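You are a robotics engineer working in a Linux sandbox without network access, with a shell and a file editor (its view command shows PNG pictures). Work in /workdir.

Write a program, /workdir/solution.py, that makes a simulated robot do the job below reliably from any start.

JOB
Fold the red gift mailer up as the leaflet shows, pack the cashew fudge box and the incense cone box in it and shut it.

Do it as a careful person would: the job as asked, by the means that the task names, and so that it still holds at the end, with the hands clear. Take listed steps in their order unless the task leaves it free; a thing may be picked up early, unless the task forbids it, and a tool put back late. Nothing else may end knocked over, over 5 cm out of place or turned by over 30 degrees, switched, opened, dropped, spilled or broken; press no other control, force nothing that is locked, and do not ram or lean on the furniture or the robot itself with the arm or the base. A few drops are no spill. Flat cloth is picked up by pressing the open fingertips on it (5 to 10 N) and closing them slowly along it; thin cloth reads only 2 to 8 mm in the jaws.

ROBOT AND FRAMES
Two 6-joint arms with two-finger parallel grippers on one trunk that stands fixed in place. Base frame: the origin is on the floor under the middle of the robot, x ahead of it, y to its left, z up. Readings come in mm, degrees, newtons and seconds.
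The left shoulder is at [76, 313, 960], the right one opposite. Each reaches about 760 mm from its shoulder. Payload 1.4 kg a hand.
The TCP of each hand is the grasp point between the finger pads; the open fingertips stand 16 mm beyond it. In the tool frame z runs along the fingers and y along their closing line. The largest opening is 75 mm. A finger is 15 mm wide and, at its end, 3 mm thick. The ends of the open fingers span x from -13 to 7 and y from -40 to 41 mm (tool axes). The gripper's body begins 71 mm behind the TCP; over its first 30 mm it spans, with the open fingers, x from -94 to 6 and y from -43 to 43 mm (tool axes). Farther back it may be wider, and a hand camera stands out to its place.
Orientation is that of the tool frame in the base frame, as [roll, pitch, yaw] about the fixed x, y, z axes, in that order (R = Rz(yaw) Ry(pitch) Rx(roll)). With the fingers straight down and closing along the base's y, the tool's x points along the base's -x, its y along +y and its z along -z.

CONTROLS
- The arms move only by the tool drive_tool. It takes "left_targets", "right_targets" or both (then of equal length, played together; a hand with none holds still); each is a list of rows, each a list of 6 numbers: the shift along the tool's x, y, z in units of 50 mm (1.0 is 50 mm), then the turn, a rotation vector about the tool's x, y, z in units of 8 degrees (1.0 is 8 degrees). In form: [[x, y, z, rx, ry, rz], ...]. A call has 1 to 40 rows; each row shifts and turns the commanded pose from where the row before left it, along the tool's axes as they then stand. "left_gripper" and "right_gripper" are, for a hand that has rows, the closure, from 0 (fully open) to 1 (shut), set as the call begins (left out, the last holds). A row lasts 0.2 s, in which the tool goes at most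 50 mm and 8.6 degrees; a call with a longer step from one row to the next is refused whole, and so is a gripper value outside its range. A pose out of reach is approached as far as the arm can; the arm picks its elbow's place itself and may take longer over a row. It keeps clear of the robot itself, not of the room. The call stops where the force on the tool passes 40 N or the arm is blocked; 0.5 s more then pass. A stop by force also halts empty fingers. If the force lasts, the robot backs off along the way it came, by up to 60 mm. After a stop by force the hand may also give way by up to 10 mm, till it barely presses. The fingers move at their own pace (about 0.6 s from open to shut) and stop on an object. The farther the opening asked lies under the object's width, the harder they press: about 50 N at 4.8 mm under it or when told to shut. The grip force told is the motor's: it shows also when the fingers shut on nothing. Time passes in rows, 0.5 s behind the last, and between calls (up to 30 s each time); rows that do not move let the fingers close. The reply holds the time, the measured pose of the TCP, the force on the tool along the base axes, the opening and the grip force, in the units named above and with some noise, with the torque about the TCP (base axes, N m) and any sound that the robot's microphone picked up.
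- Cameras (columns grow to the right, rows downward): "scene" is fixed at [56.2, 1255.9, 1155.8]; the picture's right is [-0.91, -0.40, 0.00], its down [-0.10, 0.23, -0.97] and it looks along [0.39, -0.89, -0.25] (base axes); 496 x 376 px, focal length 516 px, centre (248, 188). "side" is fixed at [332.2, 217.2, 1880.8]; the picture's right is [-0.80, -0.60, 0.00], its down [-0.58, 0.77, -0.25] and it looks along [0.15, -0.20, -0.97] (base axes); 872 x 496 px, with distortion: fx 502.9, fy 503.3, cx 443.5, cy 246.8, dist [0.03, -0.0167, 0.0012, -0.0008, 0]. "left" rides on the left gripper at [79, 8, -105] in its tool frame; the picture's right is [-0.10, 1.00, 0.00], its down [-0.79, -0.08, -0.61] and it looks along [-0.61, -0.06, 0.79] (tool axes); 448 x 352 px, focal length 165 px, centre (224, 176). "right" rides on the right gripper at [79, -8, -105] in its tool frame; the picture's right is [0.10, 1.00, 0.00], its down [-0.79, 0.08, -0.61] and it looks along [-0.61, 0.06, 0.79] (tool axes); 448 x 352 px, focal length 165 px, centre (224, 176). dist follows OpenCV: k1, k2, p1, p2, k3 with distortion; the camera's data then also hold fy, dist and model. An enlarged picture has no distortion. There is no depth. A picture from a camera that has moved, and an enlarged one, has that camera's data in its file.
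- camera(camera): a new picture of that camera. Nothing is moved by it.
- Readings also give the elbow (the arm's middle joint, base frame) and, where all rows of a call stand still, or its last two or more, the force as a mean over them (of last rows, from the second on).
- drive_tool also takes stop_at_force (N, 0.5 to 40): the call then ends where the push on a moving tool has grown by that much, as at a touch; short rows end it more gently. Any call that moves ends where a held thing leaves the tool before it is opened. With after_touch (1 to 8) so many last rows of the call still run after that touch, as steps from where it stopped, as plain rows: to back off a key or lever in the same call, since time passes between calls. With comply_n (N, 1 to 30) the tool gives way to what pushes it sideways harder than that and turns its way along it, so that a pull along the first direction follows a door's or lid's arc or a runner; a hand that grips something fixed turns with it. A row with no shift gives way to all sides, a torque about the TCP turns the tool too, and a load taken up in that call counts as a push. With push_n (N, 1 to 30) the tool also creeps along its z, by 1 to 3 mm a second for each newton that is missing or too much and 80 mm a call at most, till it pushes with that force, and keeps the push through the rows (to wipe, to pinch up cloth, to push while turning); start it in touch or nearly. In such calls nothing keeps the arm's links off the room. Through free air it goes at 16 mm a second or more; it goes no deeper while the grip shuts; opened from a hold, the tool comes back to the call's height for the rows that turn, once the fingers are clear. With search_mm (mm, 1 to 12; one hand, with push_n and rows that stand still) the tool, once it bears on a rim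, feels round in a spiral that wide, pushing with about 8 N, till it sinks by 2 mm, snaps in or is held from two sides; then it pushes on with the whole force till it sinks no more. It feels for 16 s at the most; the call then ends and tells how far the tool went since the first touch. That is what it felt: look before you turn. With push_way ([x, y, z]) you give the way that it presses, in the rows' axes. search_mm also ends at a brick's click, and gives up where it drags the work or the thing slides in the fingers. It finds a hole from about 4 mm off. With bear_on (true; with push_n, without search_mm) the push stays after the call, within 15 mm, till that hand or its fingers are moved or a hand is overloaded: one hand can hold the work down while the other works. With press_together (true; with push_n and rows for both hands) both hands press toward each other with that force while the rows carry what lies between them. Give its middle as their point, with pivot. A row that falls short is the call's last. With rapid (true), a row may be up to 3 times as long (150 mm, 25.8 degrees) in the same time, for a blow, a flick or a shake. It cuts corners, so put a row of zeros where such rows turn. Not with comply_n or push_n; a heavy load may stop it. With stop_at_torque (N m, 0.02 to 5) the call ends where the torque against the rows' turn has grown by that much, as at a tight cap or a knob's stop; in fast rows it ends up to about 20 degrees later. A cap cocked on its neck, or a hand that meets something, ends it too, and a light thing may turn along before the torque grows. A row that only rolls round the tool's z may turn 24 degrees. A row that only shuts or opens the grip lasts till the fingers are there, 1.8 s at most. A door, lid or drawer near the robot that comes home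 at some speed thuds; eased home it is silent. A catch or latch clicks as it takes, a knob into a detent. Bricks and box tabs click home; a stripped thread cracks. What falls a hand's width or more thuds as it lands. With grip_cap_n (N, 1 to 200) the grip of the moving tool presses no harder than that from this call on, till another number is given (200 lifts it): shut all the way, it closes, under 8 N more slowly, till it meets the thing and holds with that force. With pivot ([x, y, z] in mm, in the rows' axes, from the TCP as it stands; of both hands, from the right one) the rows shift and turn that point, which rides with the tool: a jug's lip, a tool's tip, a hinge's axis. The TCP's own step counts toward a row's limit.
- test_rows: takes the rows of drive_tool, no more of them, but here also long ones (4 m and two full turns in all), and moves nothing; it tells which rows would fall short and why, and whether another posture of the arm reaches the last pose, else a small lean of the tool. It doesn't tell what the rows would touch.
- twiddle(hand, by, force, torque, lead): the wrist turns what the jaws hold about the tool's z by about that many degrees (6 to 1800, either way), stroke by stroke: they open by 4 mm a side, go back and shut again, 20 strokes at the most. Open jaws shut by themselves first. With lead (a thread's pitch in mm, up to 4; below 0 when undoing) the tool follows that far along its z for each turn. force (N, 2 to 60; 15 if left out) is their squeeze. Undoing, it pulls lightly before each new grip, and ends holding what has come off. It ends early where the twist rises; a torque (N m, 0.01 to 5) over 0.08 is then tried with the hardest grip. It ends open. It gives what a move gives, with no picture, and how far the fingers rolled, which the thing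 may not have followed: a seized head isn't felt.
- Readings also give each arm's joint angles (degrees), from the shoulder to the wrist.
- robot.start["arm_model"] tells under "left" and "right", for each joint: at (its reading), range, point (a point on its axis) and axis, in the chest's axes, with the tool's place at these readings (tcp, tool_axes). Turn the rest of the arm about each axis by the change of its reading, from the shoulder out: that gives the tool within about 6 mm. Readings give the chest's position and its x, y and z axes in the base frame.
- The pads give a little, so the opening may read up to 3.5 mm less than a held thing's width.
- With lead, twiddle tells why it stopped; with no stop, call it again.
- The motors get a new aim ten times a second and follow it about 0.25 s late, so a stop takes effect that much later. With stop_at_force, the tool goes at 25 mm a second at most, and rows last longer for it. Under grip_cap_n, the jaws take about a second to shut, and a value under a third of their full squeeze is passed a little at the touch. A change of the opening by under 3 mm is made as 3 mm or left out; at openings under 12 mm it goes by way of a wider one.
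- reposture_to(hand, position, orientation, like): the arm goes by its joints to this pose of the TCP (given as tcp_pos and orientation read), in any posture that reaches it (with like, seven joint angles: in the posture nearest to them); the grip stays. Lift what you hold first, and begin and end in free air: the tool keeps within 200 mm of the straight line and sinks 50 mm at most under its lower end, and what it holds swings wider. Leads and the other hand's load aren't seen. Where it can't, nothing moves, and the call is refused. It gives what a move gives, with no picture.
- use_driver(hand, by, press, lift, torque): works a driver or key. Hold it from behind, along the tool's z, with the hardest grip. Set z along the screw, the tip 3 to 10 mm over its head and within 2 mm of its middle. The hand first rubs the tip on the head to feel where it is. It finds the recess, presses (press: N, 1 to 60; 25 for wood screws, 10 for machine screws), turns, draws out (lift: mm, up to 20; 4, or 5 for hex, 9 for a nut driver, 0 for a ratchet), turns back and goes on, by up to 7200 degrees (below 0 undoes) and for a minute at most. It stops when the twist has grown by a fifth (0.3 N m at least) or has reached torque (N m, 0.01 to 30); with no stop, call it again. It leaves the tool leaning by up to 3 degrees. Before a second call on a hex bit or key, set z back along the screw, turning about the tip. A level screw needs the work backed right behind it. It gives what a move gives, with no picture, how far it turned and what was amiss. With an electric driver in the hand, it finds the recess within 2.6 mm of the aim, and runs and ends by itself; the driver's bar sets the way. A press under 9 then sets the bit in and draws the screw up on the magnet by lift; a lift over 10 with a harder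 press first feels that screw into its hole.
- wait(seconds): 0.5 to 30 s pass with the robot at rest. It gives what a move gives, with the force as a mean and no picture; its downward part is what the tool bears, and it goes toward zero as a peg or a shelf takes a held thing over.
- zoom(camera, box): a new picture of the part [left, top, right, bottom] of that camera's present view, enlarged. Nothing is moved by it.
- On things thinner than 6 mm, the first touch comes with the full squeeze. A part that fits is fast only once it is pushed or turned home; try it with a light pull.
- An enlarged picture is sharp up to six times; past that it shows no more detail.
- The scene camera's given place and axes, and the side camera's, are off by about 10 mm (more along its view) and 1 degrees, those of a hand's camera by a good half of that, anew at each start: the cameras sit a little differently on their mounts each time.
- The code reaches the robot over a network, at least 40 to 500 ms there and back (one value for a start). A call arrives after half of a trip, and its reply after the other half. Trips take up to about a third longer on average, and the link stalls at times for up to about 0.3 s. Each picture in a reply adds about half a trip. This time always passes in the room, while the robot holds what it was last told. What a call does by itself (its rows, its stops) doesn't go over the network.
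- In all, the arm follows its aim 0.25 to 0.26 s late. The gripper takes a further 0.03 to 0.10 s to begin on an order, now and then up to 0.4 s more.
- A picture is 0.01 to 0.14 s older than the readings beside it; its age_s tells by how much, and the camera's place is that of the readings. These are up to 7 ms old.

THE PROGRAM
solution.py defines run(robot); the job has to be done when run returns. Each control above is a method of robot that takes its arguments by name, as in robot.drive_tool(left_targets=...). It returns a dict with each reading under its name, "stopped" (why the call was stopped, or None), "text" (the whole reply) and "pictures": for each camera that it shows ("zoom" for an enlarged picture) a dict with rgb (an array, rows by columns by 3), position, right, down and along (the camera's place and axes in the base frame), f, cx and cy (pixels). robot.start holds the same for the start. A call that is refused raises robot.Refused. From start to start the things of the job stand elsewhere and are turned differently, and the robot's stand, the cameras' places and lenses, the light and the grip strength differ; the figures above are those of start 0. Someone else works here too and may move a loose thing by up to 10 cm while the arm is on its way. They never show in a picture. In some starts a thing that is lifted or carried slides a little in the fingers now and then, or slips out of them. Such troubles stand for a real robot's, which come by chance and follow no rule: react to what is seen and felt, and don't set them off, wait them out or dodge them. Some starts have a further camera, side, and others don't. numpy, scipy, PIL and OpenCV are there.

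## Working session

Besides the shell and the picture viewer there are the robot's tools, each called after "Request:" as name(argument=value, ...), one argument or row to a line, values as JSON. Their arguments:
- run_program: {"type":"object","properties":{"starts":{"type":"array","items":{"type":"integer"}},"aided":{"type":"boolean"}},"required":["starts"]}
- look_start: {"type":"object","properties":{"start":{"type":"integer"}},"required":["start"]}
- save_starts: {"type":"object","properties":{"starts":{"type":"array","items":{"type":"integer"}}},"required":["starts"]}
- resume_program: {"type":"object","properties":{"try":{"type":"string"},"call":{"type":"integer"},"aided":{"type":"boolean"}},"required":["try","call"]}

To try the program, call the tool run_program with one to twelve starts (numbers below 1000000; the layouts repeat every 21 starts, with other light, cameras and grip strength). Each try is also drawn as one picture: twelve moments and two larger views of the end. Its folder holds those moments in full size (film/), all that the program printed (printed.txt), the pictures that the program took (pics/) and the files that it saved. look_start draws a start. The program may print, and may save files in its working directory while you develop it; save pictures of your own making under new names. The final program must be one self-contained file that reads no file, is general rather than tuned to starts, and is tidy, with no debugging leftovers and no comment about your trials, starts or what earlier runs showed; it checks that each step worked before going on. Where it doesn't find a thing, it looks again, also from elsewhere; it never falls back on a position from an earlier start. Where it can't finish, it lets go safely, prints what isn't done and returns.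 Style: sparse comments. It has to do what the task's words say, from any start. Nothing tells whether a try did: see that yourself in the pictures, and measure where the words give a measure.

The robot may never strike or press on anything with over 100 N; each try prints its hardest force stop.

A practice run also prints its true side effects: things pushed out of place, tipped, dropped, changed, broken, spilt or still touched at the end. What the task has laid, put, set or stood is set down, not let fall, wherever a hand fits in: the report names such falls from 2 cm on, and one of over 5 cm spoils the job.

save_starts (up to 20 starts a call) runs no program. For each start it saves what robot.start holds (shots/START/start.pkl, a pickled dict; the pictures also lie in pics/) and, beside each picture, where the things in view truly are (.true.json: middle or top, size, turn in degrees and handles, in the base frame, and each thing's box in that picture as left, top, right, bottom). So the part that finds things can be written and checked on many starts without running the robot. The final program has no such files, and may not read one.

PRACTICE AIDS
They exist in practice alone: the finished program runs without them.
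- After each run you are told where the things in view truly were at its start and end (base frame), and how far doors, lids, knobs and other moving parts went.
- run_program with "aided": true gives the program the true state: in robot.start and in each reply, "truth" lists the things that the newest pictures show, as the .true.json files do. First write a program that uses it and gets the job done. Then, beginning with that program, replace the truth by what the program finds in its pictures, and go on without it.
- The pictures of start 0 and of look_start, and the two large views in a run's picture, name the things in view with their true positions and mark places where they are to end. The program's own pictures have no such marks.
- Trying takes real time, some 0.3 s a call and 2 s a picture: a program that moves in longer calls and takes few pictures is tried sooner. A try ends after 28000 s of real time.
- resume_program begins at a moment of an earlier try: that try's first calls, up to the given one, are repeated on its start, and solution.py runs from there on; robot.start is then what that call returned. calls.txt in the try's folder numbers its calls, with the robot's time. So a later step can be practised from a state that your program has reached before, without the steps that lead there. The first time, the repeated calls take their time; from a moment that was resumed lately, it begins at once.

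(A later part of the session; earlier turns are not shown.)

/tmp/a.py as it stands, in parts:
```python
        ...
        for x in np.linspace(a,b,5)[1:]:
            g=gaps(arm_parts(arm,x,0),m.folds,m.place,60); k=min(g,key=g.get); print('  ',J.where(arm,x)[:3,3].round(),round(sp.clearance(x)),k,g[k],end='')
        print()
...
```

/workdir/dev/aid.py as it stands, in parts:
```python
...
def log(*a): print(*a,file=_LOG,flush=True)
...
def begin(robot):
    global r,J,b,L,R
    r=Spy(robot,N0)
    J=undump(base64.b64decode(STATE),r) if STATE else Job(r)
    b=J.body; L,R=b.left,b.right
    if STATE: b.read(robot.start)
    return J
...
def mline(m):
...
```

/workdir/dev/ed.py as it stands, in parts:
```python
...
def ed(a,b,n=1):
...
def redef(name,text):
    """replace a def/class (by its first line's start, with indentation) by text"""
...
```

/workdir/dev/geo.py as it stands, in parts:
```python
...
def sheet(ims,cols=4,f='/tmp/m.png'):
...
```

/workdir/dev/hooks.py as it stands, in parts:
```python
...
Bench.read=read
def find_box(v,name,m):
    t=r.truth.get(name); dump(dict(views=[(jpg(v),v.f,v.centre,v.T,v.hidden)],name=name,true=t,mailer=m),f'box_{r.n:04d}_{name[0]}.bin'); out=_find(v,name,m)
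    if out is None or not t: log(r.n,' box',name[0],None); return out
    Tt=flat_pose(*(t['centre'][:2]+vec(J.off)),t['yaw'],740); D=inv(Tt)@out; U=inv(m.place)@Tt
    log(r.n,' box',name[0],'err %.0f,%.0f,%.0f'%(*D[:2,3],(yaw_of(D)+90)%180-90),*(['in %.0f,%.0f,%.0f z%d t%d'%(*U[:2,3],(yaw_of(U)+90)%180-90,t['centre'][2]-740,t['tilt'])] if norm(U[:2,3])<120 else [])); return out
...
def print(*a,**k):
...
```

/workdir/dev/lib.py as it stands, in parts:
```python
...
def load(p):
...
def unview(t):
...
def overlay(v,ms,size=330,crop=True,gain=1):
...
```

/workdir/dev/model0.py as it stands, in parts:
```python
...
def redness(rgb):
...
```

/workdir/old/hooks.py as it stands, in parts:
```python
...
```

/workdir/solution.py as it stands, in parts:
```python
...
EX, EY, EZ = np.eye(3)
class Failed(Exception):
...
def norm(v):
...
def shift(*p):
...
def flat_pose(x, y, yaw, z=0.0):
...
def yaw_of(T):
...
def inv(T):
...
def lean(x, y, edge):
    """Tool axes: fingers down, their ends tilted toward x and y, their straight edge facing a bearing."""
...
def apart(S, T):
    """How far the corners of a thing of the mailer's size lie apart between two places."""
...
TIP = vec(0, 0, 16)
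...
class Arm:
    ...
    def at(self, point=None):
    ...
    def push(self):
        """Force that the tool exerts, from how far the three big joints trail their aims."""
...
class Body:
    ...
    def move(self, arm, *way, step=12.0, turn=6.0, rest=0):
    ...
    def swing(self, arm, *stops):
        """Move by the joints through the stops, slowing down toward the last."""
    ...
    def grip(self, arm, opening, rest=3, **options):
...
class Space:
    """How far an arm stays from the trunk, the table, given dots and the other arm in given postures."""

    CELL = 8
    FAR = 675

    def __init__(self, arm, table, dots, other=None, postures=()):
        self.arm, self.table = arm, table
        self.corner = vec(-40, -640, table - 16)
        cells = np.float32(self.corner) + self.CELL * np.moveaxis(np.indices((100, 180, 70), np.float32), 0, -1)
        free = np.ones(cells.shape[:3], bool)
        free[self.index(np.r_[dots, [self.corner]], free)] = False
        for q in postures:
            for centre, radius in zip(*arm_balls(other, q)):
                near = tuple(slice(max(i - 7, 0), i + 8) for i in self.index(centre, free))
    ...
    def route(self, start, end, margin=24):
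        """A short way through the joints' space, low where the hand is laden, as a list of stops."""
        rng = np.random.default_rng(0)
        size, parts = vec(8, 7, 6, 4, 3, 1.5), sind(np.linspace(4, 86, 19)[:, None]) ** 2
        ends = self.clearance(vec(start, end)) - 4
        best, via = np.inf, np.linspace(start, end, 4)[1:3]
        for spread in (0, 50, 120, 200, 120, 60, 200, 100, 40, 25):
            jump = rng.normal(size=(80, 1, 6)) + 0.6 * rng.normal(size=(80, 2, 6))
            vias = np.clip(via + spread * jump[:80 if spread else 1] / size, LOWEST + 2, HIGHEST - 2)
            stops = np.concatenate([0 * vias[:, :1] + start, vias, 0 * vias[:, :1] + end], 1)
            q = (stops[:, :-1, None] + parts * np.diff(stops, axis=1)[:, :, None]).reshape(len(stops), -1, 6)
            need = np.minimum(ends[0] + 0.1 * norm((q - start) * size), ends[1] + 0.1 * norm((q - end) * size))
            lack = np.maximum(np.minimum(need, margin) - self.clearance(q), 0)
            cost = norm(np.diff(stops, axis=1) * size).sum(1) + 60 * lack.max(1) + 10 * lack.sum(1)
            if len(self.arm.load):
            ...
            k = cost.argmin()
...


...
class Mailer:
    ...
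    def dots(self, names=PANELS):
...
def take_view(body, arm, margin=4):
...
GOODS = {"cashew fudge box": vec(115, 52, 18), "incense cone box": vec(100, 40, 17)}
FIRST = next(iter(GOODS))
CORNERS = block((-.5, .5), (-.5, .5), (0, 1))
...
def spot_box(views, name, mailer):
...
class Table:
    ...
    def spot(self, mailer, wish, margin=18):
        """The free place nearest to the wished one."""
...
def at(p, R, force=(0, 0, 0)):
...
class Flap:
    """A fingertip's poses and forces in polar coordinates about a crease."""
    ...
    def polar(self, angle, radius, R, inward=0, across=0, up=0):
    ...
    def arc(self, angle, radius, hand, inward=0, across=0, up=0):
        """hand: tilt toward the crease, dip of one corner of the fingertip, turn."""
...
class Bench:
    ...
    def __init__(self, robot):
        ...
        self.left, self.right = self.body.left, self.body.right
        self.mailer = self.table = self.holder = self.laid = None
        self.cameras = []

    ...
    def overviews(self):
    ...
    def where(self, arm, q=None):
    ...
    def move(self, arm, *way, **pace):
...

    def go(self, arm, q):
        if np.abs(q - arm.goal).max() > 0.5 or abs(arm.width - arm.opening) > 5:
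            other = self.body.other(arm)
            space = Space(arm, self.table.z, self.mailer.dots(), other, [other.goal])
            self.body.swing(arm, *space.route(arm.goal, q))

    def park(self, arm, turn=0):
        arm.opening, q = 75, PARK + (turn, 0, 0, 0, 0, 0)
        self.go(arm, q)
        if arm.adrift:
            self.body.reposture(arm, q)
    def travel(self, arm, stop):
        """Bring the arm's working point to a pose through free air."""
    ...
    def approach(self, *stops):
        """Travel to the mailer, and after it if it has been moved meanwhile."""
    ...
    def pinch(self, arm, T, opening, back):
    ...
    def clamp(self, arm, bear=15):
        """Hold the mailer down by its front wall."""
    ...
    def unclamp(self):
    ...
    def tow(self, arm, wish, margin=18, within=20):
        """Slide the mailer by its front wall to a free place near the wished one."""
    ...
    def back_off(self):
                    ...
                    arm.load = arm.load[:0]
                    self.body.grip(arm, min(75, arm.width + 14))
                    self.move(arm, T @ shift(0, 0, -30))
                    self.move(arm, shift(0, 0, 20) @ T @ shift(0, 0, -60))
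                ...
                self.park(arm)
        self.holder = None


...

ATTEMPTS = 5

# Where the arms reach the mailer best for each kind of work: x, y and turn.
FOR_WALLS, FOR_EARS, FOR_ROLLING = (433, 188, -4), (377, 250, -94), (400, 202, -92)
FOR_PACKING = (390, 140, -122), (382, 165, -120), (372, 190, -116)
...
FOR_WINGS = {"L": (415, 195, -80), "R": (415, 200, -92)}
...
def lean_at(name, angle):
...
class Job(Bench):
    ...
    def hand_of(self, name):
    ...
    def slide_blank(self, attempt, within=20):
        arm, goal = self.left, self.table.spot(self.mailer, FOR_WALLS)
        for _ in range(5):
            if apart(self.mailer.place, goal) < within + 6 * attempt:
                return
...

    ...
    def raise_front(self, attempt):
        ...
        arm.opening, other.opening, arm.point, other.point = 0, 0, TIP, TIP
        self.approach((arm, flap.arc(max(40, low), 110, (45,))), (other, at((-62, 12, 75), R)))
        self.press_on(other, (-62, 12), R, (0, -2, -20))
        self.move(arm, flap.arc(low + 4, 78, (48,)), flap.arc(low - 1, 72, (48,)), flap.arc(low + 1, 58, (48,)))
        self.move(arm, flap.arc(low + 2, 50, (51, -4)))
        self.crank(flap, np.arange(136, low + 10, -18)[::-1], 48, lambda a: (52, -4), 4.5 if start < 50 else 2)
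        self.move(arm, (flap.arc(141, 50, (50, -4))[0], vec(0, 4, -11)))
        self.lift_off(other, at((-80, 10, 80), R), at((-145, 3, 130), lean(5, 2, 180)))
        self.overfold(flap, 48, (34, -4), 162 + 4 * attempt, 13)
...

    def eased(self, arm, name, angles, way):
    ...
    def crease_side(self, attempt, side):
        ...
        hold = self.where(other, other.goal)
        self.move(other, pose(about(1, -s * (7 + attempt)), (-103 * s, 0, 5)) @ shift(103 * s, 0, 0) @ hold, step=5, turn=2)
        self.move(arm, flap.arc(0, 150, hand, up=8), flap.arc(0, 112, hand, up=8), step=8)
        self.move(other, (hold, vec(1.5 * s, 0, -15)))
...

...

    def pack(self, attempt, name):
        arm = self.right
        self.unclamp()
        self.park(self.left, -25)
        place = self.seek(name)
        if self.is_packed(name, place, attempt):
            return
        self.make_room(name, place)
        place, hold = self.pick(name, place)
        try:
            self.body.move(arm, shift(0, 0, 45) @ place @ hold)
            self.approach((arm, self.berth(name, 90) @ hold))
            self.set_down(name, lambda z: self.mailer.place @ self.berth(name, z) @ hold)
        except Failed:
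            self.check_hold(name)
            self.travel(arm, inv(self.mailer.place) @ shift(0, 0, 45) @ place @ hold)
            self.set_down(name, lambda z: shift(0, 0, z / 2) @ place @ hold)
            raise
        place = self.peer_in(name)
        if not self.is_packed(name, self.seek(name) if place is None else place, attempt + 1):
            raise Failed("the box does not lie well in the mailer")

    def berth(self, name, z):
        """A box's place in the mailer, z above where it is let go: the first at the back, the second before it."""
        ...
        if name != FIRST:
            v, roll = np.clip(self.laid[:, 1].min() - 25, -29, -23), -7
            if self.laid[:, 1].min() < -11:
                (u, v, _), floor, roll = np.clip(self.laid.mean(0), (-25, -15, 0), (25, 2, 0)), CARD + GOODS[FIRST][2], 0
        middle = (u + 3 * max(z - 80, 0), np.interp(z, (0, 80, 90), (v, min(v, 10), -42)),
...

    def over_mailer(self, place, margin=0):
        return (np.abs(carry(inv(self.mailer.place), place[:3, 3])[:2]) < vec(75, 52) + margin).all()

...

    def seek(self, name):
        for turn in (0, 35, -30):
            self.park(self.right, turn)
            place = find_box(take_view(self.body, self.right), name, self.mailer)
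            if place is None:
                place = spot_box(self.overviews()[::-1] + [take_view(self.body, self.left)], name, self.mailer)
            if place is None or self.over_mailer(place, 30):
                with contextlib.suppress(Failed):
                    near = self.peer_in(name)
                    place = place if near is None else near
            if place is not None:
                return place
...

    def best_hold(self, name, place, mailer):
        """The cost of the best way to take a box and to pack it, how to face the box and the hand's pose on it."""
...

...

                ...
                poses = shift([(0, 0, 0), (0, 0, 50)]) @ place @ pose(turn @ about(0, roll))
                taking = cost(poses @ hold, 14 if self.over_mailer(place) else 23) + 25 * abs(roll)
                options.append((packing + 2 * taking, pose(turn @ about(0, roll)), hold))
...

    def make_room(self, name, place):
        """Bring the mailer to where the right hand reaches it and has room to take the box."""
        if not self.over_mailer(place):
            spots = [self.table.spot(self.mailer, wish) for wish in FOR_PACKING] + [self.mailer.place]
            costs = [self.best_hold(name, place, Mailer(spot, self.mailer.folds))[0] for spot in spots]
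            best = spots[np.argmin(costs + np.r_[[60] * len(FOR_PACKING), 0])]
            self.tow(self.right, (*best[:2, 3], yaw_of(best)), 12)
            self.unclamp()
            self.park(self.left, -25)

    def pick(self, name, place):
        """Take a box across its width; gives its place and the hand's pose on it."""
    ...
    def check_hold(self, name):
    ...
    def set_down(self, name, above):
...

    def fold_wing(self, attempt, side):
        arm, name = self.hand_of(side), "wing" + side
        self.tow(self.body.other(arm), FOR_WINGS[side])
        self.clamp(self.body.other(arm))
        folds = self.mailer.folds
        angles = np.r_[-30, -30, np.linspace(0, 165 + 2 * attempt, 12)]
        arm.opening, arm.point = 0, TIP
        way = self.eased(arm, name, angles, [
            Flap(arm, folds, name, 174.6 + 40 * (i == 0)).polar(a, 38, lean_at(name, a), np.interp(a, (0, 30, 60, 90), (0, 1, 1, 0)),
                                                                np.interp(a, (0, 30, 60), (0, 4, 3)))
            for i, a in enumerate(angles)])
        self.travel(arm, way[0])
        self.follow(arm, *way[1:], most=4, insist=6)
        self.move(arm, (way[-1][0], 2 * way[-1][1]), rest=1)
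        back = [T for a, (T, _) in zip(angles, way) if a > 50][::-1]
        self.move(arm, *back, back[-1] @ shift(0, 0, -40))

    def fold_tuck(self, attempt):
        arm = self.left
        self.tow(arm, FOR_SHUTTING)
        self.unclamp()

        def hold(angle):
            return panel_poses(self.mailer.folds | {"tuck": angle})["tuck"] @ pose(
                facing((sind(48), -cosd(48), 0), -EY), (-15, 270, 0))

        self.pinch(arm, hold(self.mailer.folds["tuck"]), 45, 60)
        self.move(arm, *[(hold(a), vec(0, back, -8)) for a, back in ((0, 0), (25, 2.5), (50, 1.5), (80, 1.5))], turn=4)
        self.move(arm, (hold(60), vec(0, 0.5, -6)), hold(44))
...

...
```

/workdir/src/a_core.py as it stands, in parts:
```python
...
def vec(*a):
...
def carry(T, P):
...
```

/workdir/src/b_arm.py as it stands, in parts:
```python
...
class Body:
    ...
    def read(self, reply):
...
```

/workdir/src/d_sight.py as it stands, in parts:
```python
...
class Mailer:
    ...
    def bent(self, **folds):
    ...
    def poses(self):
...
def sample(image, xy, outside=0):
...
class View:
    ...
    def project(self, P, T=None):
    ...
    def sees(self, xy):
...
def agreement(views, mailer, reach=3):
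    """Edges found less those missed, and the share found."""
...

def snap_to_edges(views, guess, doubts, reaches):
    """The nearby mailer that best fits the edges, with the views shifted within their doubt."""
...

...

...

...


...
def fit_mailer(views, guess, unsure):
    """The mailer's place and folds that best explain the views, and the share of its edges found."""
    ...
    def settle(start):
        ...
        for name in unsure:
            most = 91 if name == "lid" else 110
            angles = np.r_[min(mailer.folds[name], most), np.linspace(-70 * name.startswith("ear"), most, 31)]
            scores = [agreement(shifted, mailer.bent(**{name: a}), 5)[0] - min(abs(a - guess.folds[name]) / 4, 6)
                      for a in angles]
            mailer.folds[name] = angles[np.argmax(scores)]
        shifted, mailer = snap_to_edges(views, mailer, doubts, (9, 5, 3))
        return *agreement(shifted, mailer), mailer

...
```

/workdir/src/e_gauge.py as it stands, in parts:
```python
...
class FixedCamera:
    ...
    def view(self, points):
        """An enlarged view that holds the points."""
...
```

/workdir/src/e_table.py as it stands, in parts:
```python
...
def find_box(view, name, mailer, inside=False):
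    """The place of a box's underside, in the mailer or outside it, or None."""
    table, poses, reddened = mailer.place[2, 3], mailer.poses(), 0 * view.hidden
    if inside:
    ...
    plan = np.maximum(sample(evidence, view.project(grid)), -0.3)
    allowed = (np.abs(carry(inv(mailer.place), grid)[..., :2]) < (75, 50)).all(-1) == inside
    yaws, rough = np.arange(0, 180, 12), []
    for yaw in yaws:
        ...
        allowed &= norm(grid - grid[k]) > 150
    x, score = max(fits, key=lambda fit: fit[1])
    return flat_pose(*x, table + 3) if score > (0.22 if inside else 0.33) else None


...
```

```bash
cd /workdir && sed -i "s/k=min(g,key=g.get)/g['-']=(60,''); k=min(g,key=g.get)/g" /tmp/a.py && python3 /tmp/a.py | sed "s/\. / /g; s/  */ /g; s/'//g"
```

```text
116 [433.6 175.8 734.4] -5.4 F=17 B=98 lid=-2 earBL=-42 earBR=-44
[[-26.8 34.6 106.5 50.2 37.7 -30.1]
 [ 4.2 6.6 83.8 46.4 67 -20.7]
 [ 15.6 -1 82.8 18.4 58.5 -38.4]
 [ 21 22.1 113.5 37.4 97.5 12.1]]
 [-20 127 134.] 76 - (60, ) [ 17 107 188.] 60 lid (47, f0) [ 45 76 257.] 40 tuck (32, f0) [ 56 38 339.] 93 - (60, )
 [ 72 12 376.] 123 - (60, ) [ 81 -15 417.] 133 - (60, ) [ 83 -43 462.] 141 - (60, ) [ 76 -71 509.] 141 - (60, )
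 [ 89 -62 375.] 86 - (60, ) [ 65 -46 251.] 14 tuck (10, cam) [ 11 -21 149.] -6 tuck (-3, plate) [-62 12 75.] -14 lid (-9, plate)
119 [426.8 183.3 734.8] -0.5 F=17 B=96 earBL=-41 earBR=-35
[[-30.6 30 113.6 44.3 36.5 -21.5]
 [-11.1 -2.9 98.4 45.2 38.4 -20.7]
 [ 26.7 -28.8 116.8 12.3 27.2 18.8]
 [ 19.4 21.5 114.3 36.7 97.8 21.7]]
 [-31 127 146.] 76 - (60, ) [ -7 108 205.] 67 lid (58, f0) [ 4 82 271.] 53 tuck (33, f0) [ -1 51 340.] 95 - (60, )
 [-28 -20 372.] 104 - (60, ) [-73 -82 402.] 117 - (60, ) [-134 -131 431.] 130 - (60, ) [-206 -161 456.] 123 - (60, )
 [-115 -161 365.] 118 - (60, ) [ -59 -126 256.] 85 - (60, ) [-44 -64 153.] 26 tuck (24, plate) [-62 12 75.] -6 lid (-6, plate)
117 [434 192.5 731.7] -4.2 F=17 B=95 earBL=-40 earBR=-41
[[-29 35.6 104.3 53.1 37.7 -28.8]
 [-13 15.7 77.3 44.7 41.4 -40.9]
 [ 32.4 8 67.4 83 60.5 64.2]
 [ 17.7 21.8 114.3 37.8 97.8 12.7]]
 [ -8 140 137.] 87 - (60, ) [ 38 137 194.] 90 - (60, ) [ 74 124 266.] 86 - (60, ) [ 97 102 348.] 121 - (60, )
 [ 53 2 356.] 113 - (60, ) [ -5 -83 371.] 137 - (60, ) [ -71 -150 389.] 133 - (60, ) [-139 -197 405.] 111 - (60, )
 [ -87 -165 314.] 91 - (60, ) [ -55 -116 224.] 72 - (60, ) [-47 -55 143.] 26 tuck (23, plate) [-62 12 75.] -6 lid (-4, plate)
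(11, 5) lid -12 beam 83 48.0 tuck -6 beam 79 50.0 40 12 6 (12, plate, f2)
(11, 9) lid -12 beam 82 46.0 tuck -5 beam 79 51.0 36 8 3 (6, plate, f2)
(18, 5) lid -12 beam 69 46.0 lid -7 beam 68 41.0 38 12 5 (12, plate, plate)
(18, 8) lid -12 beam 68 47.0 tuck -5 beam 68 43.0 35 8 3 (7, plate, plate)
(24, 5) lid -12 beam 54 40.0 lid -7 beam 60 35.0 36 12 4 (11, plate, plate)
(24, 8) lid -12 beam 53 41.0 lid -2 beam 60 36.0 34 8 1 (5, plate, plate)
(28, 5) lid -12 beam 45 35.0 lid -8 beam 56 30.0 34 12 2 (11, plate, plate)
```

```bash
cd /workdir && cat > /tmp/a.py <<'E'
exec(open('/workdir/dev/lib.py').read())
ims=[]
for f in ('082_start106/fit_0693.bin','082_start111/fit_0702.bin'):
    d=load(f); vs=[unview(t) for t in d['views']]
    for v,x in zip(vs,(1.2,1.2,4,4)): v.doubt=x
    m,q=fit_mailer(vs,d['guess'],*d['args']); print(mline(m),q)
    for lid in (70,75,80,85,88,90,91): print(lid,[ '%.0f/%.2f'%agreement([v],d['true'].bent(lid=lid,tuck=89+max(0,88-lid)*.5),4) for v in vs])
    ims+=[overlay(v,[m],gain=1.5) for v in vs]
sheet(ims)
print(*[f[14:] for f in sorted(glob.glob('/workdir/runs/08*/fit_0[5-7]*')) if (lambda d:d['step']==19 and d['args'][0])(load(f[14:]))])
E
python3 /tmp/a.py
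```

```text
[440.3 205.9 740.7] -11.1 F=90 B=90 lid=80 tuck=115 earFL=90 earBL=90 wingL=88 outerL=90 topL=81 innerL=99 earFR=90 earBR=90 wingR=89 outerR=90 topR=81 innerR=99 0.8574408226202943
70 ['169/0.89', '132/0.77', '28/0.53', '60/0.59']
75 ['184/0.92', '155/0.84', '44/0.58', '58/0.58']
80 ['199/0.94', '174/0.88', '57/0.63', '52/0.58']
85 ['201/0.96', '171/0.88', '54/0.63', '63/0.62']
88 ['193/0.95', '153/0.88', '52/0.63', '63/0.62']
90 ['185/0.95', '153/0.87', '55/0.64', '65/0.63']
91 ['174/0.94', '157/0.85', '64/0.64', '65/0.63']
[435.2 201.  737.3] -10.9 F=90 B=90 lid=83 tuck=115 earFL=90 earBL=90 wingL=94 outerL=90 topL=81 innerL=99 earFR=90 earBR=90 wingR=95 outerR=90 topR=81 innerR=99 0.8494793774349366
70 ['155/0.86', '101/0.83', '95/0.72', '145/0.83']
75 ['179/0.90', '120/0.93', '88/0.70', '141/0.83']
80 ['204/0.94', '138/0.97', '92/0.71', '129/0.83']
85 ['221/0.98', '133/0.97', '88/0.72', '122/0.87']
88 ['214/0.99', '119/0.97', '87/0.75', '121/0.88']
90 ['211/0.99', '119/0.97', '84/0.75', '123/0.89']
91 ['200/0.99', '126/0.95', '104/0.77', '123/0.89']
081_start5/fit_0655.bin 081_start7/fit_0685.bin 081_start7/fit_0689.bin 081_start7/fit_0717.bin 082_start106/fit_0693.bin 082_start106/fit_0699.bin 082_start106/fit_0711.bin 082_start106/fit_0715.bin 082_start106/fit_0727.bin 082_start111/fit_0702.bin 082_start111/fit_0708.bin 082_start111/fit_0720.bin 082_start111/fit_0725.bin 082_start111/fit_0737.bin 082_start114/fit_0762.bin 082_start115/fit_0588.bin 082_start118/fit_0634.bin 082_start121/fit_0696.bin
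```

View /tmp/m.png

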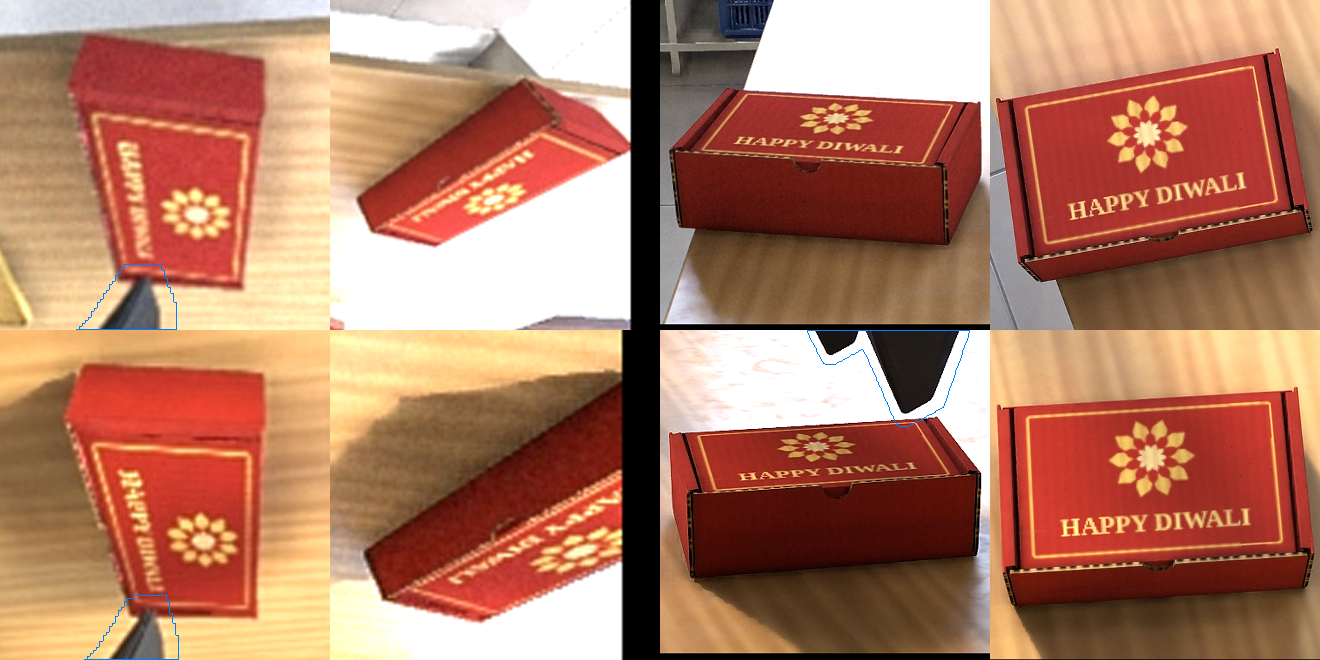

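```bash
cd /workdir && cat > /tmp/a.py <<'E'
exec(open('/workdir/dev/lib.py').read())
for f in ('082_start106/fit_0693.bin','082_start111/fit_0702.bin','082_start115/fit_0588.bin','082_start121/fit_0696.bin'):
    d=load(f); vs=[unview(t) for t in d['views']]
    for v,x in zip(vs,(1.2,1.2,4,4)): v.doubt=x
    sv,m=snap_to_edges(vs,d['true'],{'lid':.1},(9,5,3,3))
    for v in (sv[0],sv[3]):
        x,y=np.meshgrid(np.arange(-100,100,.5),np.arange(120,250,.5)); im=redness(sample(v.rgb,v.project(carry(m.poses()['lid'],np.dstack([x,y,0*x-1.5])))))
        a=im[60:140].mean(0); b=np.r_[im[:,50:70].T,im[:,330:350].T].mean(0)
        print(x[0,20+a[20:50].argmin()],x[0,350+a[350:380].argmin()],y[14+b[14:40].argmin(),0],y[215+b[215:242].argmin(),0],a[20:50].min().round(2),np.median(a).round(2))
E
python3 /tmp/a.py
```

```text
-85.0 82.5 133.5 236.5 0.12 0.31
-84.0 83.5 133.0 236.5 0.05 0.36
-84.5 80.5 132.5 236.5 0.13 0.35
-84.0 84.0 133.0 236.5 0.04 0.38Traceback (most recent call last):
  File "/tmp/a.py", line 6, in <module>
    for v in (sv[0],sv[3]):
                    ~~^^^
IndexError: list index out of range
```

```bash
cd /workdir && cat > /tmp/e.py <<'E'
exec(open('/workdir/dev/ed.py').read())
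ed('''def snap_to_edges(''','''def gold_line(view, mailer):
    """How clearly the frame printed on the lid shows where it should."""
    corners = vec([[(-84 - d, 170, -1.5), (-84 - d, 236.5 + d, -1.5), (84 + d, 236.5 + d, -1.5), (84 + d, 170, -1.5)]
                   for d in (-5.5, -1.7, 0, 1.7, 5.5)])
    xy = view.project(carry(mailer.poses()["lid"], np.linspace(corners[:, :-1], corners[:, 1:], 25, axis=1)))
    red = redness(sample(view.rgb, xy))
    return (np.clip(red[::4].min(0) - red[1:4].min(0), 0, 0.15) * view.sees(xy).all(0) * (1, 2, 1)).mean() / 0.2


def snap_to_edges(''')
ed('''            most = 91 if name == "lid" else 110
            angles = np.r_[min(mailer.folds[name], most), np.linspace(-70 * name.startswith("ear"), most, 31)]
            scores = [agreement(shifted, mailer.bent(**{name: a}), 5)[0] - min(abs(a - guess.folds[name]) / 4, 6)
                      for a in angles]
            mailer.folds[name] = angles[np.argmax(scores)]
        shifted, mailer = snap_to_edges(views, mailer, doubts, (9, 5, 3))
''','''            angles = np.r_[min(mailer.folds[name], 110), np.linspace(-70 * name.startswith("ear"), 110, 31)]
            options = [mailer.bent(**{name: a}) for a in (np.linspace(0, 91, 50) if name == "lid" else angles)]
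            mailer = max(options, key=lambda option: (
                agreement(shifted, option, 5)[0] - min(abs(option.folds[name] - guess.folds[name]) / 4, 6)
                + sum(120 * gold_line(view, option) for view in shifted if name == "lid")))
        shifted, mailer = snap_to_edges(views, mailer, doubts | {"lid": 0.1 if "lid" in unsure else doubts["lid"]}, (9, 5, 3))
''')
ed("score > (0.22 if inside else 0.33)","score > (0.22 if inside else 0.37)")
E
python3 /tmp/e.py; cat > /tmp/a.py <<'E'
exec(open('/workdir/dev/lib.py').read())
for f in '081_start5/fit_0655.bin 081_start7/fit_0685.bin 081_start7/fit_0689.bin 081_start7/fit_0717.bin 082_start106/fit_0693.bin 082_start106/fit_0699.bin 082_start106/fit_0727.bin 082_start111/fit_0702.bin 082_start111/fit_0708.bin 082_start111/fit_0737.bin 082_start114/fit_0762.bin 082_start115/fit_0588.bin 082_start118/fit_0634.bin 082_start121/fit_0696.bin'.split():
    d=load(f); vs=[unview(t) for t in d['views']]
    for v,x in zip(vs,(1.2,1.2,4,4)): v.doubt=x
    g=d['guess'].bent(lid=90,tuck=89); o=[]
    for n in (4,2):
        m,q=fit_mailer(vs[:n],g,*d['args']); o+=['%.0f/%.0f q%.2f'%(m.folds['lid'],m.folds['tuck'],q),[round(float(gold_line(v,m)),2) for v in vs[:n]]]
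    print(f[9:-4],round(d['true'].folds['lid']),round(d['true'].folds['tuck']),*o)
E
time python3 /tmp/a.py; grep -h " edge " runs/082*/log.txt | sed 's/.* z /z /' | cut -c1-100
```

```text
5/fit_0655 91 89 91/78 q0.90 [0.55, 0.18, 0.46, 1.0] 91/76 q0.96 [0.6, 0.18]
7/fit_0685 79 98 80/102 q0.88 [0.68, 0.0, 1.0, 1.0] 82/82 q0.89 [0.7, 0.0]
7/fit_0689 79 98 80/102 q0.88 [0.68, 0.0, 1.0, 1.0] 82/85 q0.90 [0.71, 0.0]
7/fit_0717 79 99 80/83 q0.84 [0.64, 0.04, 1.0, 1.0] 80/92 q0.91 [0.64, 0.05]
106/fit_0693 91 89 91/82 q0.87 [0.48, 0.32, 0.53, 1.0] 91/74 q0.93 [0.44, 0.31]
106/fit_0699 91 89 91/82 q0.88 [0.43, 0.37, 0.52, 1.0] 91/75 q0.94 [0.4, 0.36]
106/fit_0727 91 88 91/82 q0.88 [0.44, 0.36, 0.54, 1.0] 91/76 q0.95 [0.41, 0.36]
111/fit_0702 91 89 91/82 q0.90 [0.57, 0.16, 0.54, 1.0] 91/73 q0.96 [0.58, 0.18]
111/fit_0708 91 89 91/82 q0.90 [0.58, 0.18, 0.54, 0.54] 91/74 q0.97 [0.59, 0.19]
111/fit_0737 91 89 91/82 q0.90 [0.64, 0.15, 0.54, 0.54] 91/76 q0.97 [0.64, 0.16]
114/fit_0762 91 89 91/72 q0.93 [0.33, 0.36, 0.18, 1.0] 91/75 q0.95 [0.31, 0.37]
115/fit_0588 91 89 91/72 q0.91 [0.71, 0.23, 1.0] 91/63 q0.95 [0.73, 0.24]
118/fit_0634 91 89 91/71 q0.93 [0.5, 0.07, 0.37, 0.44] 91/76 q0.96 [0.48, 0.09]
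121/fit_0696 91 89 91/83 q0.90 [0.32, 0.32, 0.14, 1.0] 91/73 q0.96 [0.36, 0.31]
z 740.6737936315986 off [-13.8   5.1] edge 337.5 ['scene', 'side']
z 737.2874691051836 off [-5.5  1.3] edge 240 ['scene', 'side']
z 738.0680314459262 off [-1.7  8. ] edge 240 ['scene', 'side']
z 739.457570394515 off [-8.   3.1] edge 240 ['scene', 'side']
z 742.0906185799639 off [-8.8 -3.8] edge 240 ['side']
z 734.4423368809504 off [11.  -0.3] edge 240 ['scene', 'side']
z 731.6625774641474 off [ 8.5 -6.2] edge 252.5 ['scene', 'side']
z 737.0670448929266 off [-3.8 -4.3] edge 240 ['scene', 'side']
z 734.7626070089314 off [-0.4 -2.5] edge 240 ['scene', 'side']
z 735.5682287895104 off [-6.2  0.2] edge 242.5 ['scene', 'side']
z 733.7307688468685 off [16.8 -8. ] edge 240 ['scene', 'side']
z 734.5151285054748 off [12.1  3.8] edge 257.5 ['scene', 'side']
real	0m23.863s
user	0m23.685s
sys	0m0.295s
```

```bash
cd /workdir && cat > /tmp/e.py <<'E'
exec(open('/workdir/dev/ed.py').read())
# raise_front
ed('(other, at((-62, 12, 75), R)))','(other, at((-62, -20, 70), R)))')
ed('''        self.move(arm, flap.arc(low + 4, 78, (48,)), flap.arc(low - 1, 72, (48,)), flap.arc(low + 1, 58, (48,)))
        self.move(arm, flap.arc(low + 2, 50, (51, -4)))
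''','''        self.move(arm, flap.arc(low + 4, 80, (48,)), (flap.arc(0, 80, (48,))[0], -3 * EZ), step=7)
        floor = self.where(arm)[2, 3] - 1.5
        self.move(arm, *[flap.arc(low + a, r, (48,), up=floor) for a, r in ((0, 80), (-1, 72), (1, 58))])
        self.move(arm, flap.arc(low + 2, 50, (51, -4), up=floor))
''')
ed('at((-80, 10, 80), R), at((-145, 3, 130), lean(5, 2, 180)))','at((-70, 8, 45), R), at((-85, -4, 80), R), at((-145, -12, 130), lean(5, 2, 180)))')
# crease_side
ed('(7 + attempt)','(9 + attempt)')
ed('flap.arc(0, 150, hand, up=8), flap.arc(0, 112, hand, up=8), step=8)','flap.arc(0, 150, hand, up=18 + attempt), flap.arc(0, 112, hand, up=18 + attempt), step=8)')
ed('''        for _ in range(5):
            if apart(self.mailer.place, goal) < within + 6''','''        for _ in range(7):
            if apart(self.mailer.place, goal) < within + 6''')
# wings
redef('fold_wing','''
    def fold_wing(self, attempt, side):
        """Push a wing round, harder where it trails; the lid gives way toward the front under the push."""
        arm, name = self.hand_of(side), "wing" + side
        self.tow(self.body.other(arm), FOR_WINGS[side])
        self.clamp(self.body.other(arm))
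        flap, force = Flap(arm, self.mailer.folds, name, 170), 1.5
        angles = np.r_[-35, -30, np.linspace(0, 165 + 2 * attempt, 14)]
        arm.opening, arm.point = 0, TIP
        way = self.eased(arm, name, angles, [flap.polar(-35, 72, lean_at(name, -35), up=25)] + [
            flap.polar(a, 38, lean_at(name, a), 0.12, 1) for a in angles[1:]])
        self.travel(arm, way[0])
        self.move(arm, way[1][0])
        for angle, (T, across) in zip(angles[2:], way[2:]):
            for _ in range(4):
                goal = shift(0, LID_GIVE * min(force * across[1], 0), 0) @ T
                self.move(arm, (goal, force * across), step=6)
                lag = (goal - self.where(arm))[:3, 3] @ across
                force, before = np.clip(force + 0.2 * lag, 2, np.interp(angle, (60, 110), (8, 5))), force
                if lag < 4 or force == before:
                    break
        self.move(arm, (T, 6 * across), rest=1)
        back = [T for a, (T, _) in zip(angles, way) if a > 50][::-1]
        self.move(arm, *back, back[-1] @ shift(0, 0, -40))
''')
ed('ATTEMPTS = 5\n','ATTEMPTS = 5\nLID_GIVE = 3.5  # mm per newton\n')
# pack
redef('pack','''
    def pack(self, attempt, name):
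        arm = self.right
        self.unclamp()
        self.park(self.left, -25)
        if attempt and self.is_packed(name):
            return
        place = self.seek(name)
        self.make_room(name, place)
        place, hold = self.pick(name, place)
        try:
            self.body.move(arm, shift(0, 0, 45) @ place @ hold)
            self.approach((arm, self.berth(name, 90) @ hold))
            self.set_down(name, lambda z: self.mailer.place @ self.berth(name, z) @ hold)
        except Failed:
            self.check_hold(name)
            self.travel(arm, inv(self.mailer.place) @ shift(0, 0, 45) @ place @ hold)
            self.set_down(name, lambda z: shift(0, 0, z / 2) @ place @ hold)
            raise
        if not self.is_packed(name):
            raise Failed("the box is not in the mailer")
''')
redef('is_packed','''
    def is_packed(self, name):
        arm = self.right
        arm.opening, arm.point = 75, TIP
        for stop in (at((35, -72, 120), lean(-25, 0, -90)), at((50, -45, 150), lean(-30, -8, -70))):
            self.travel(arm, stop)
            place = find_box(take_view(self.body, arm), name, self.mailer, inside=True)
            if place is not None:
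                self.laid[name] = carry(inv(self.mailer.place) @ place, CORNERS * GOODS[name])
                return True
        return False
''')
redef('peer_in','@@'); ed('@@\n\n','')
redef('over_mailer','@@'); ed('@@\n\n','')
redef('seek','''
    def seek(self, name):
        for turn in (0, 35, -30):
            self.park(self.right, turn)
            place = find_box(take_view(self.body, self.right), name, self.mailer)
            if place is None:
                place = spot_box(self.overviews()[::-1] + [take_view(self.body, self.left)], name, self.mailer)
            if place is not None:
                return place
        raise Failed("the box is not to be seen")
''')
ed('14 if self.over_mailer(place) else 23','23')
redef('make_room','''
    def make_room(self, name, place):
        """Bring the mailer to where the right hand reaches it and has room to take the box."""
        spots = [self.table.spot(self.mailer, wish) for wish in FOR_PACKING] + [self.mailer.place]
        costs = [self.best_hold(name, place, Mailer(spot, self.mailer.folds))[0] for spot in spots]
        best = spots[np.argmin(costs + np.r_[[60] * len(FOR_PACKING), 0])]
        self.tow(self.right, (*best[:2, 3], yaw_of(best)), 12)
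        self.unclamp()
        self.park(self.left, -25)
''')
ed('''            v, roll = np.clip(self.laid[:, 1].min() - 25, -29, -23), -7
            if self.laid[:, 1].min() < -11:
                (u, v, _), floor, roll = np.clip(self.laid.mean(0),''','''            first = self.laid[FIRST]
            v, roll = np.clip(first[:, 1].min() - 25, -29, -23), -7
            if first[:, 1].min() < -13:
                (u, v, _), floor, roll = np.clip(first.mean(0),''')
ed('''self.holder = self.laid = None
        self.cameras = []''','''self.holder = None
        self.cameras, self.laid = [], {}''')
ed('''    x, score = max(fits, key=lambda fit: fit[1])
    return flat_pose(*x, table + 3) if score > (0.22 if inside else 0.37) else None''','''    fits = [(score, *x) for x, score in fits if within(vec(*x[:2], table)) == inside and score > (0.22 if inside else 0.37)]
    return flat_pose(*max(fits)[1:], table + 3) if fits else None''')
ed('''    allowed = (np.abs(carry(inv(mailer.place), grid)[..., :2]) < (75, 50)).all(-1) == inside
''','''    allowed = within(grid) == inside
''')
ed('''    table, poses, reddened =''','''    def within(P):
        return (np.abs(carry(inv(mailer.place), P)[..., :2]) < ((75, 52) if inside else (115, 75))).all(-1)

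    table, poses, reddened =''')
# back_off
ed('''                    self.body.grip(arm, min(75, arm.width + 14))
''','''                    if arm.width > arm.opening + 0.8:
                        self.body.grip(arm, max(arm.width + 7, 24))
''')
# arrival check
redef('go','''
    def go(self, arm, q):
        if np.abs(q - arm.goal).max() > 0.5 or abs(arm.width - arm.opening) > 5:
            other = self.body.other(arm)
            stops = [arm.goal, *Space(arm, self.table.z, self.mailer.dots(), other, [other.goal]).route(arm.goal, q)]
            self.body.swing(arm, *stops[1:])
            if norm(arm.push()) > 12 and not arm.adrift:
                self.body.swing(arm, *stops[-2::-1])
                raise Failed(f"the {arm.name} arm has met something on its way")
''')
ed('''        rng = np.random.default_rng(0)
        size, parts =''','''        size, parts =''')
ed('''rng.normal(size=(80, 1, 6)) + 0.6 * rng.normal(size=(80, 2, 6))''','''self.RNG.normal(size=(80, 1, 6)) + 0.6 * self.RNG.normal(size=(80, 2, 6))''')
ed('''    FAR = 675
''','''    FAR = 675
    RNG = np.random.default_rng(0)
''')
# tuck retry
ed('''        self.pinch(arm, hold(self.mailer.folds["tuck"]), 45, 60)
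        self.move(arm, *[(hold(a), vec(0, back, -8)) for a, back in ((0, 0), (25, 2.5), (50, 1.5), (80, 1.5))], turn=4)''','''        start = self.mailer.folds["tuck"]
        self.pinch(arm, hold(start), 45, 60)
        self.move(arm, *[(hold(max(a, start)), vec(0, back, -8))
                         for a, back in ((0, 0), (25, 2.5), (50, 1.5), (80 + 5 * attempt, 1.5))], turn=4)''')
E
python3 /tmp/e.py
sed -i 's/^def find_box(v,name,m):/def find_box(v,name,m,**k):/; s/out=_find(v,name,m)/out=_find(v,name,m,**k)/' dev/hooks.py
sed -i 's/^    if STATE: b.read(robot.start)$/    if STATE: b.read(robot.start); J.laid=J.laid if isinstance(J.laid,dict) else {FIRST:J.laid}/' dev/hooks.py
cat > dev/mk2.py <<'E'
# mk2.py 'COMMON CODE/file' RUN:STEP[@call]:CODE ... : several checkpoints in one dev solution.py, chosen by the clock
import sys,glob,base64,os
os.chdir('/workdir')
s=''.join(open(f).read() for f in sorted(glob.glob('src/*.py')))+'\n'+open('dev/aid.py').read()+open('dev/hooks.py').read()+"N0=0\nSTATE=None\n"
s+=(open(sys.argv[1]).read() if os.path.exists(sys.argv[1]) else sys.argv[1])+'\nCASES=[]\n'
for a in sys.argv[2:]:
    run,step,code=a.split(':',2); step,_,call=step.partition('@')
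    f=sorted(glob.glob(f'runs/{run}/ck_{step}_*.bin'))[-1]; n=int(call or f[:-4].split('_')[-1]); d=os.path.dirname(f)
    t=[float(l.split()[1]) for l in open(d+'/calls.txt') if l.split()[:1]==[str(n)]][0]
    s+=f"CASES.append(({t},{n},{code!r},'{base64.b64encode(open(f,'rb').read()).decode()}'))\n"; print('resume',d[5:],n,t)
s+='''
main=run
def run(robot):
    global N0,STATE
    if robot.start['clock']>1:
        t,N0,code,STATE=min(CASES,key=lambda c:abs(c[0]-robot.start['clock'])); log('case',t,robot.start['clock']); exec(code,globals())
    main(robot)
'''
open('solution.py','w').write(s)
E
cat > /tmp/x.py <<'E'
def opening(robot):
    def s(t,x): log(t,x['right_tcp_pos'],x['right_orientation'],x['right_gripper_width'],x['clock'],[l[:200] for l in x['text'].split('\n') if not l.startswith(('clock','left','right_','chest','stops so far','right joints'))])
    s('start',robot.start); Z=[[0.]*6]
    log(robot.test_rows(right_targets=Z)['text'][:300])
    s('zero',robot.drive_tool(right_targets=Z))
    x=robot.drive_tool(right_targets=Z*4,right_gripper=1-46/75,grip_cap_n=200); s('open',x)
    x=robot.reposture_to(hand='right',position=list(x['right_tcp_pos']),orientation=list(x['right_orientation']),like=list(x['right_joint angles'])); s('rep',x)
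    s('zero',robot.drive_tool(right_targets=Z))
    s('open',robot.drive_tool(right_targets=Z*4,right_gripper=1-50/75))
    s('zero',robot.drive_tool(right_targets=Z))
E
python3 dev/mk2.py /tmp/x.py '082_start119:15@442:main=opening' '082_start114:16:SNAP=(16,17);STOP=18;TRIES=1'
```

```text
resume 082_start119 442 1010.2
resume 082_start114 486 1027.3
```

Request:
resume_program(
  try="082_start119",
  call=442,
  aided=true,
)

```text
start 119: the program ran to its end; ended at 1019 s after 7 calls; force stops 0; side effects: gift box front is still touched; picture: runs/083_start119/film.png
truly, at the start (base frame, mm): red gift mailer middle [395.0, 202.0, 741.0], turned 0.0 degrees; cashew fudge box middle [389.0, -85.0, 753.0], turned 72.0 degrees; red gift mailer inside top [395.0, 206.0, 743.0], turned 0.0 degrees; incense cone box middle [300.0, -59.0, 752.0], turned 77.0 degrees; red gift mailer left outer wall middle [260.0, 203.0, 741.0], turned to -0.0 degrees (shut 90.0, open 0.0); red gift mailer left back ear middle [268.0, 294.0, 741.0], turned to 0.0 degrees (shut 90.0, open 0.0); red gift mailer back wall middle [395.0, 295.0, 741.0], turned to -0.0 degrees (shut 90.0, open 0.0); red gift mailer left wall top middle [225.0, 203.0, 741.0], turned to -0.0 degrees (shut 90.0, open 0.0); red gift mailer left front ear middle [267.0, 111.0, 741.0], turned to -0.0 degrees (shut 90.0, open 0.0); red gift mailer front wall middle [395.0, 109.0, 741.0], turned to 0.0 degrees (shut 90.0, open 0.0); red gift mailer left inner wall middle [191.0, 203.0, 741.0], turned to -0.0 degrees (shut 90.0, open 0.0); red gift mailer left lid wing middle [280.0, 388.0, 741.0], turned to 0.0 degrees (shut 90.0, open 0.0); red gift mailer lid middle [396.0,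 387.0, 741.0], turned to 0.0 degrees (shut 90.0, open 0.0); red gift mailer right outer wall middle [530.0, 202.0, 741.0], turned to 0.0 degrees (shut 90.0, open 0.0); red gift mailer right back ear middle [523.0, 293.0, 741.0], turned to 0.0 degrees (shut 90.0, open 0.0); red gift mailer right front ear middle [522.0, 110.0, 741.0], turned to -0.0 degrees (shut 90.0, open 0.0)
truly, at the end (base frame, mm): red gift mailer middle [386.0, 171.0, 741.0], turned -120.0 degrees; cashew fudge box middle [409.0, 149.0, 752.0], turned 63.0 degrees; red gift mailer inside top [389.0, 169.0, 743.0], turned -120.0 degrees; incense cone box middle [356.0, 175.0, 751.0], turned 61.0 degrees; red gift mailer front wall middle [332.0, 203.0, 773.0], turned to 88.4 degrees (shut 90.0, open 0.0); red gift mailer back wall middle [439.0, 140.0, 773.0], turned to 89.6 degrees (shut 90.0, open 0.0); red gift mailer right inner wall middle [337.0, 88.0, 775.0], turned to 98.5 degrees (shut 90.0, open 0.0); red gift mailer right front ear middle [305.0, 102.0, 772.0], turned to 89.5 degrees (shut 90.0, open 0.0); red gift mailer right outer wall middle [334.0, 82.0, 773.0], turned to 89.6 degrees (shut 90.0, open 0.0); red gift mailer right wall top middle [335.0, 85.0, 805.0], turned to 80.8 degrees (shut 90.0, open 0.0); red gift mailer right back ear middle [365.0, 67.0, 772.0], turned to 89.6 degrees (shut 90.0, open 0.0); red gift mailer left inner wall middle [435.0, 254.0, 774.0], turned to 97.7 degrees (shut 90.0, open 0.0); red gift mailer left front ear middle [406.0, 275.0, 772.0], turned to 89.5 degrees (shut 90.0, open 0.0); red gift mailer left outer wall middle [438.0, 261.0, 773.0], turned to 89.6 degrees (shut 90.0, open 0.0); red gift mailer left wall top middle [436.0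, 258.0, 805.0], turned to 81.6 degrees (shut 90.0, open 0.0); red gift mailer left back ear middle [466.0, 240.0, 772.0], turned to 89.5 degrees (shut 90.0, open 0.0)
truly, parts that move: red gift mailer left outer wall turns from 90 (shut) to 0 (open) degrees: -0 at the start, -0 to 90.4 on the way, 89.6 at the end; red gift mailer left back ear turns from 90 (shut) to 0 (open) degrees: 0 at the start, -75.5 to 154.6 on the way, 89.5 at the end; red gift mailer back wall turns from 90 (shut) to 0 (open) degrees: -0 at the start, -0 to 162.7 on the way, 89.6 at the end; red gift mailer left wall top turns from 90 (shut) to 0 (open) degrees: -0 at the start, -0 to 99.4 on the way, 81.6 at the end; red gift mailer left front ear turns from 90 (shut) to 0 (open) degrees: -0 at the start, -36.8 to 168.6 on the way, 89.5 at the end; red gift mailer front wall turns from 90 (shut) to 0 (open) degrees: 0 at the start, 0 to 150.6 on the way, 88.4 at the end; red gift mailer left inner wall turns from 90 (shut) to 0 (open) degrees: -0 at the start, -0 to 107.5 on the way, 97.7 at the end; red gift mailer left lid wing turns from 90 (shut) to 0 (open) degrees: 0 at the start, 0 to 0.1 on the way, 0.1 at the end
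```

Request:
resume_program(
  try="082_start114",
  call=486,
  aided=true,
)

```text
start 114: the program ran to its end; ended at 1176 s after 131 calls; force stops 0; side effects: gift box front is still touched; picture: runs/084_start114/film.png
truly, at the start (base frame, mm): red gift mailer middle [415.0, 355.0, 741.0], turned -148.0 degrees; cashew fudge box middle [334.0, -117.0, 753.0], turned -99.0 degrees; red gift mailer inside top [417.0, 351.0, 743.0], turned -148.0 degrees; incense cone box middle [427.0, -128.0, 752.0], turned -94.0 degrees; red gift mailer right outer wall middle [300.0, 284.0, 741.0], turned to 0.0 degrees (shut 90.0, open 0.0); red gift mailer right wall top middle [270.0, 266.0, 741.0], turned to 0.0 degrees (shut 90.0, open 0.0); red gift mailer back wall middle [464.0, 275.0, 741.0], turned to -0.0 degrees (shut 90.0, open 0.0); red gift mailer right back ear middle [355.0, 210.0, 741.0], turned to 0.0 degrees (shut 90.0, open 0.0); red gift mailer front wall middle [366.0, 434.0, 741.0], turned to 0.0 degrees (shut 90.0, open 0.0); red gift mailer right front ear middle [258.0, 366.0, 741.0], turned to -0.0 degrees (shut 90.0, open 0.0); red gift mailer right inner wall middle [241.0, 248.0, 741.0], turned to 0.0 degrees (shut 90.0, open 0.0); gold gift tray middle [379.0, -122.0, 746.0], turned -97.0 degrees; red gift mailer right lid wing middle [414.0, 136.0, 741.0], turned to 0.0 degrees (shut 90.0, open 0.0); red gift mailer lid middle [512.0, 198.0, 741.0], turned to 0.0 degrees (shut 90.0, open 0.0); red gift mailer left outer wall middle [530.0, 426.0, 741.0], turned to 0.0 degrees (shut 90.0, open 0.0); red gift mailer left back ear middle [572.0, 344.0, 741.0], turned to 0.0 degrees (shut 90.0, open 0.0)
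truly, at the end (base frame, mm): red gift mailer middle [420.0, 195.0, 742.0], turned -93.0 degrees; cashew fudge box middle [451.0, 188.0, 752.0], turned -91.0 degrees; red gift mailer inside top [424.0, 195.0, 743.0], turned -93.0 degrees; incense cone box middle [392.0, 182.0, 751.0], turned -91.0 degrees; red gift mailer left front ear middle [391.0, 297.0, 772.0], turned to 89.6 degrees (shut 90.0, open 0.0); red gift mailer right lid wing middle [458.0, 105.0, 866.0], turned to 99.9 degrees (shut 90.0, open 0.0); red gift mailer front wall middle [359.0, 198.0, 773.0], turned to 89.9 degrees (shut 90.0, open 0.0); red gift mailer left inner wall middle [425.0, 291.0, 775.0], turned to 98.2 degrees (shut 90.0, open 0.0); red gift mailer left wall top middle [425.0, 295.0, 805.0], turned to 81.1 degrees (shut 90.0, open 0.0); red gift mailer left outer wall middle [425.0, 298.0, 773.0], turned to 89.6 degrees (shut 90.0, open 0.0); red gift mailer right wall top middle [415.0, 95.0, 805.0], turned to 80.6 degrees (shut 90.0, open 0.0); red gift mailer left back ear middle [460.0, 293.0, 772.0], turned to 89.5 degrees (shut 90.0, open 0.0); red gift mailer right back ear middle [450.0, 93.0, 772.0], turned to 89.5 degrees (shut 90.0, open 0.0); red gift mailer right outer wall middle [415.0, 92.0, 773.0], turned to 89.6 degrees (shut 90.0, open 0.0); red gift mailer left lid wing middle [466.0, 282.0, 866.0], turned to 97.8 degrees (shut 90.0, open 0.0); red gift mailer right inner wall middle [416.0, 99.0, 775.0], turned to 98.6 degrees (shut 90.0, open 0.0)
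truly, parts that move: red gift mailer right outer wall turns from 90 (shut) to 0 (open) degrees: 0 at the start, 0 to 90.4 on the way, 89.6 at the end; red gift mailer right wall top turns from 90 (shut) to 0 (open) degrees: 0 at the start, 0 to 98.4 on the way, 80.6 at the end; red gift mailer back wall turns from 90 (shut) to 0 (open) degrees: -0 at the start, -0 to 157.4 on the way, 86 at the end; red gift mailer right back ear turns from 90 (shut) to 0 (open) degrees: 0 at the start, -66.6 to 149.5 on the way, 89.5 at the end; red gift mailer front wall turns from 90 (shut) to 0 (open) degrees: 0 at the start, 0 to 151.6 on the way, 89.9 at the end; red gift mailer right front ear turns from 90 (shut) to 0 (open) degrees: -0 at the start, -37.3 to 166.4 on the way, 89.6 at the end; red gift mailer right inner wall turns from 90 (shut) to 0 (open) degrees: 0 at the start, 0 to 110.3 on the way, 98.6 at the end; red gift mailer right lid wing turns from 90 (shut) to 0 (open) degrees: 0 at the start, 0 to 172 on the way, 99.9 at the end
```

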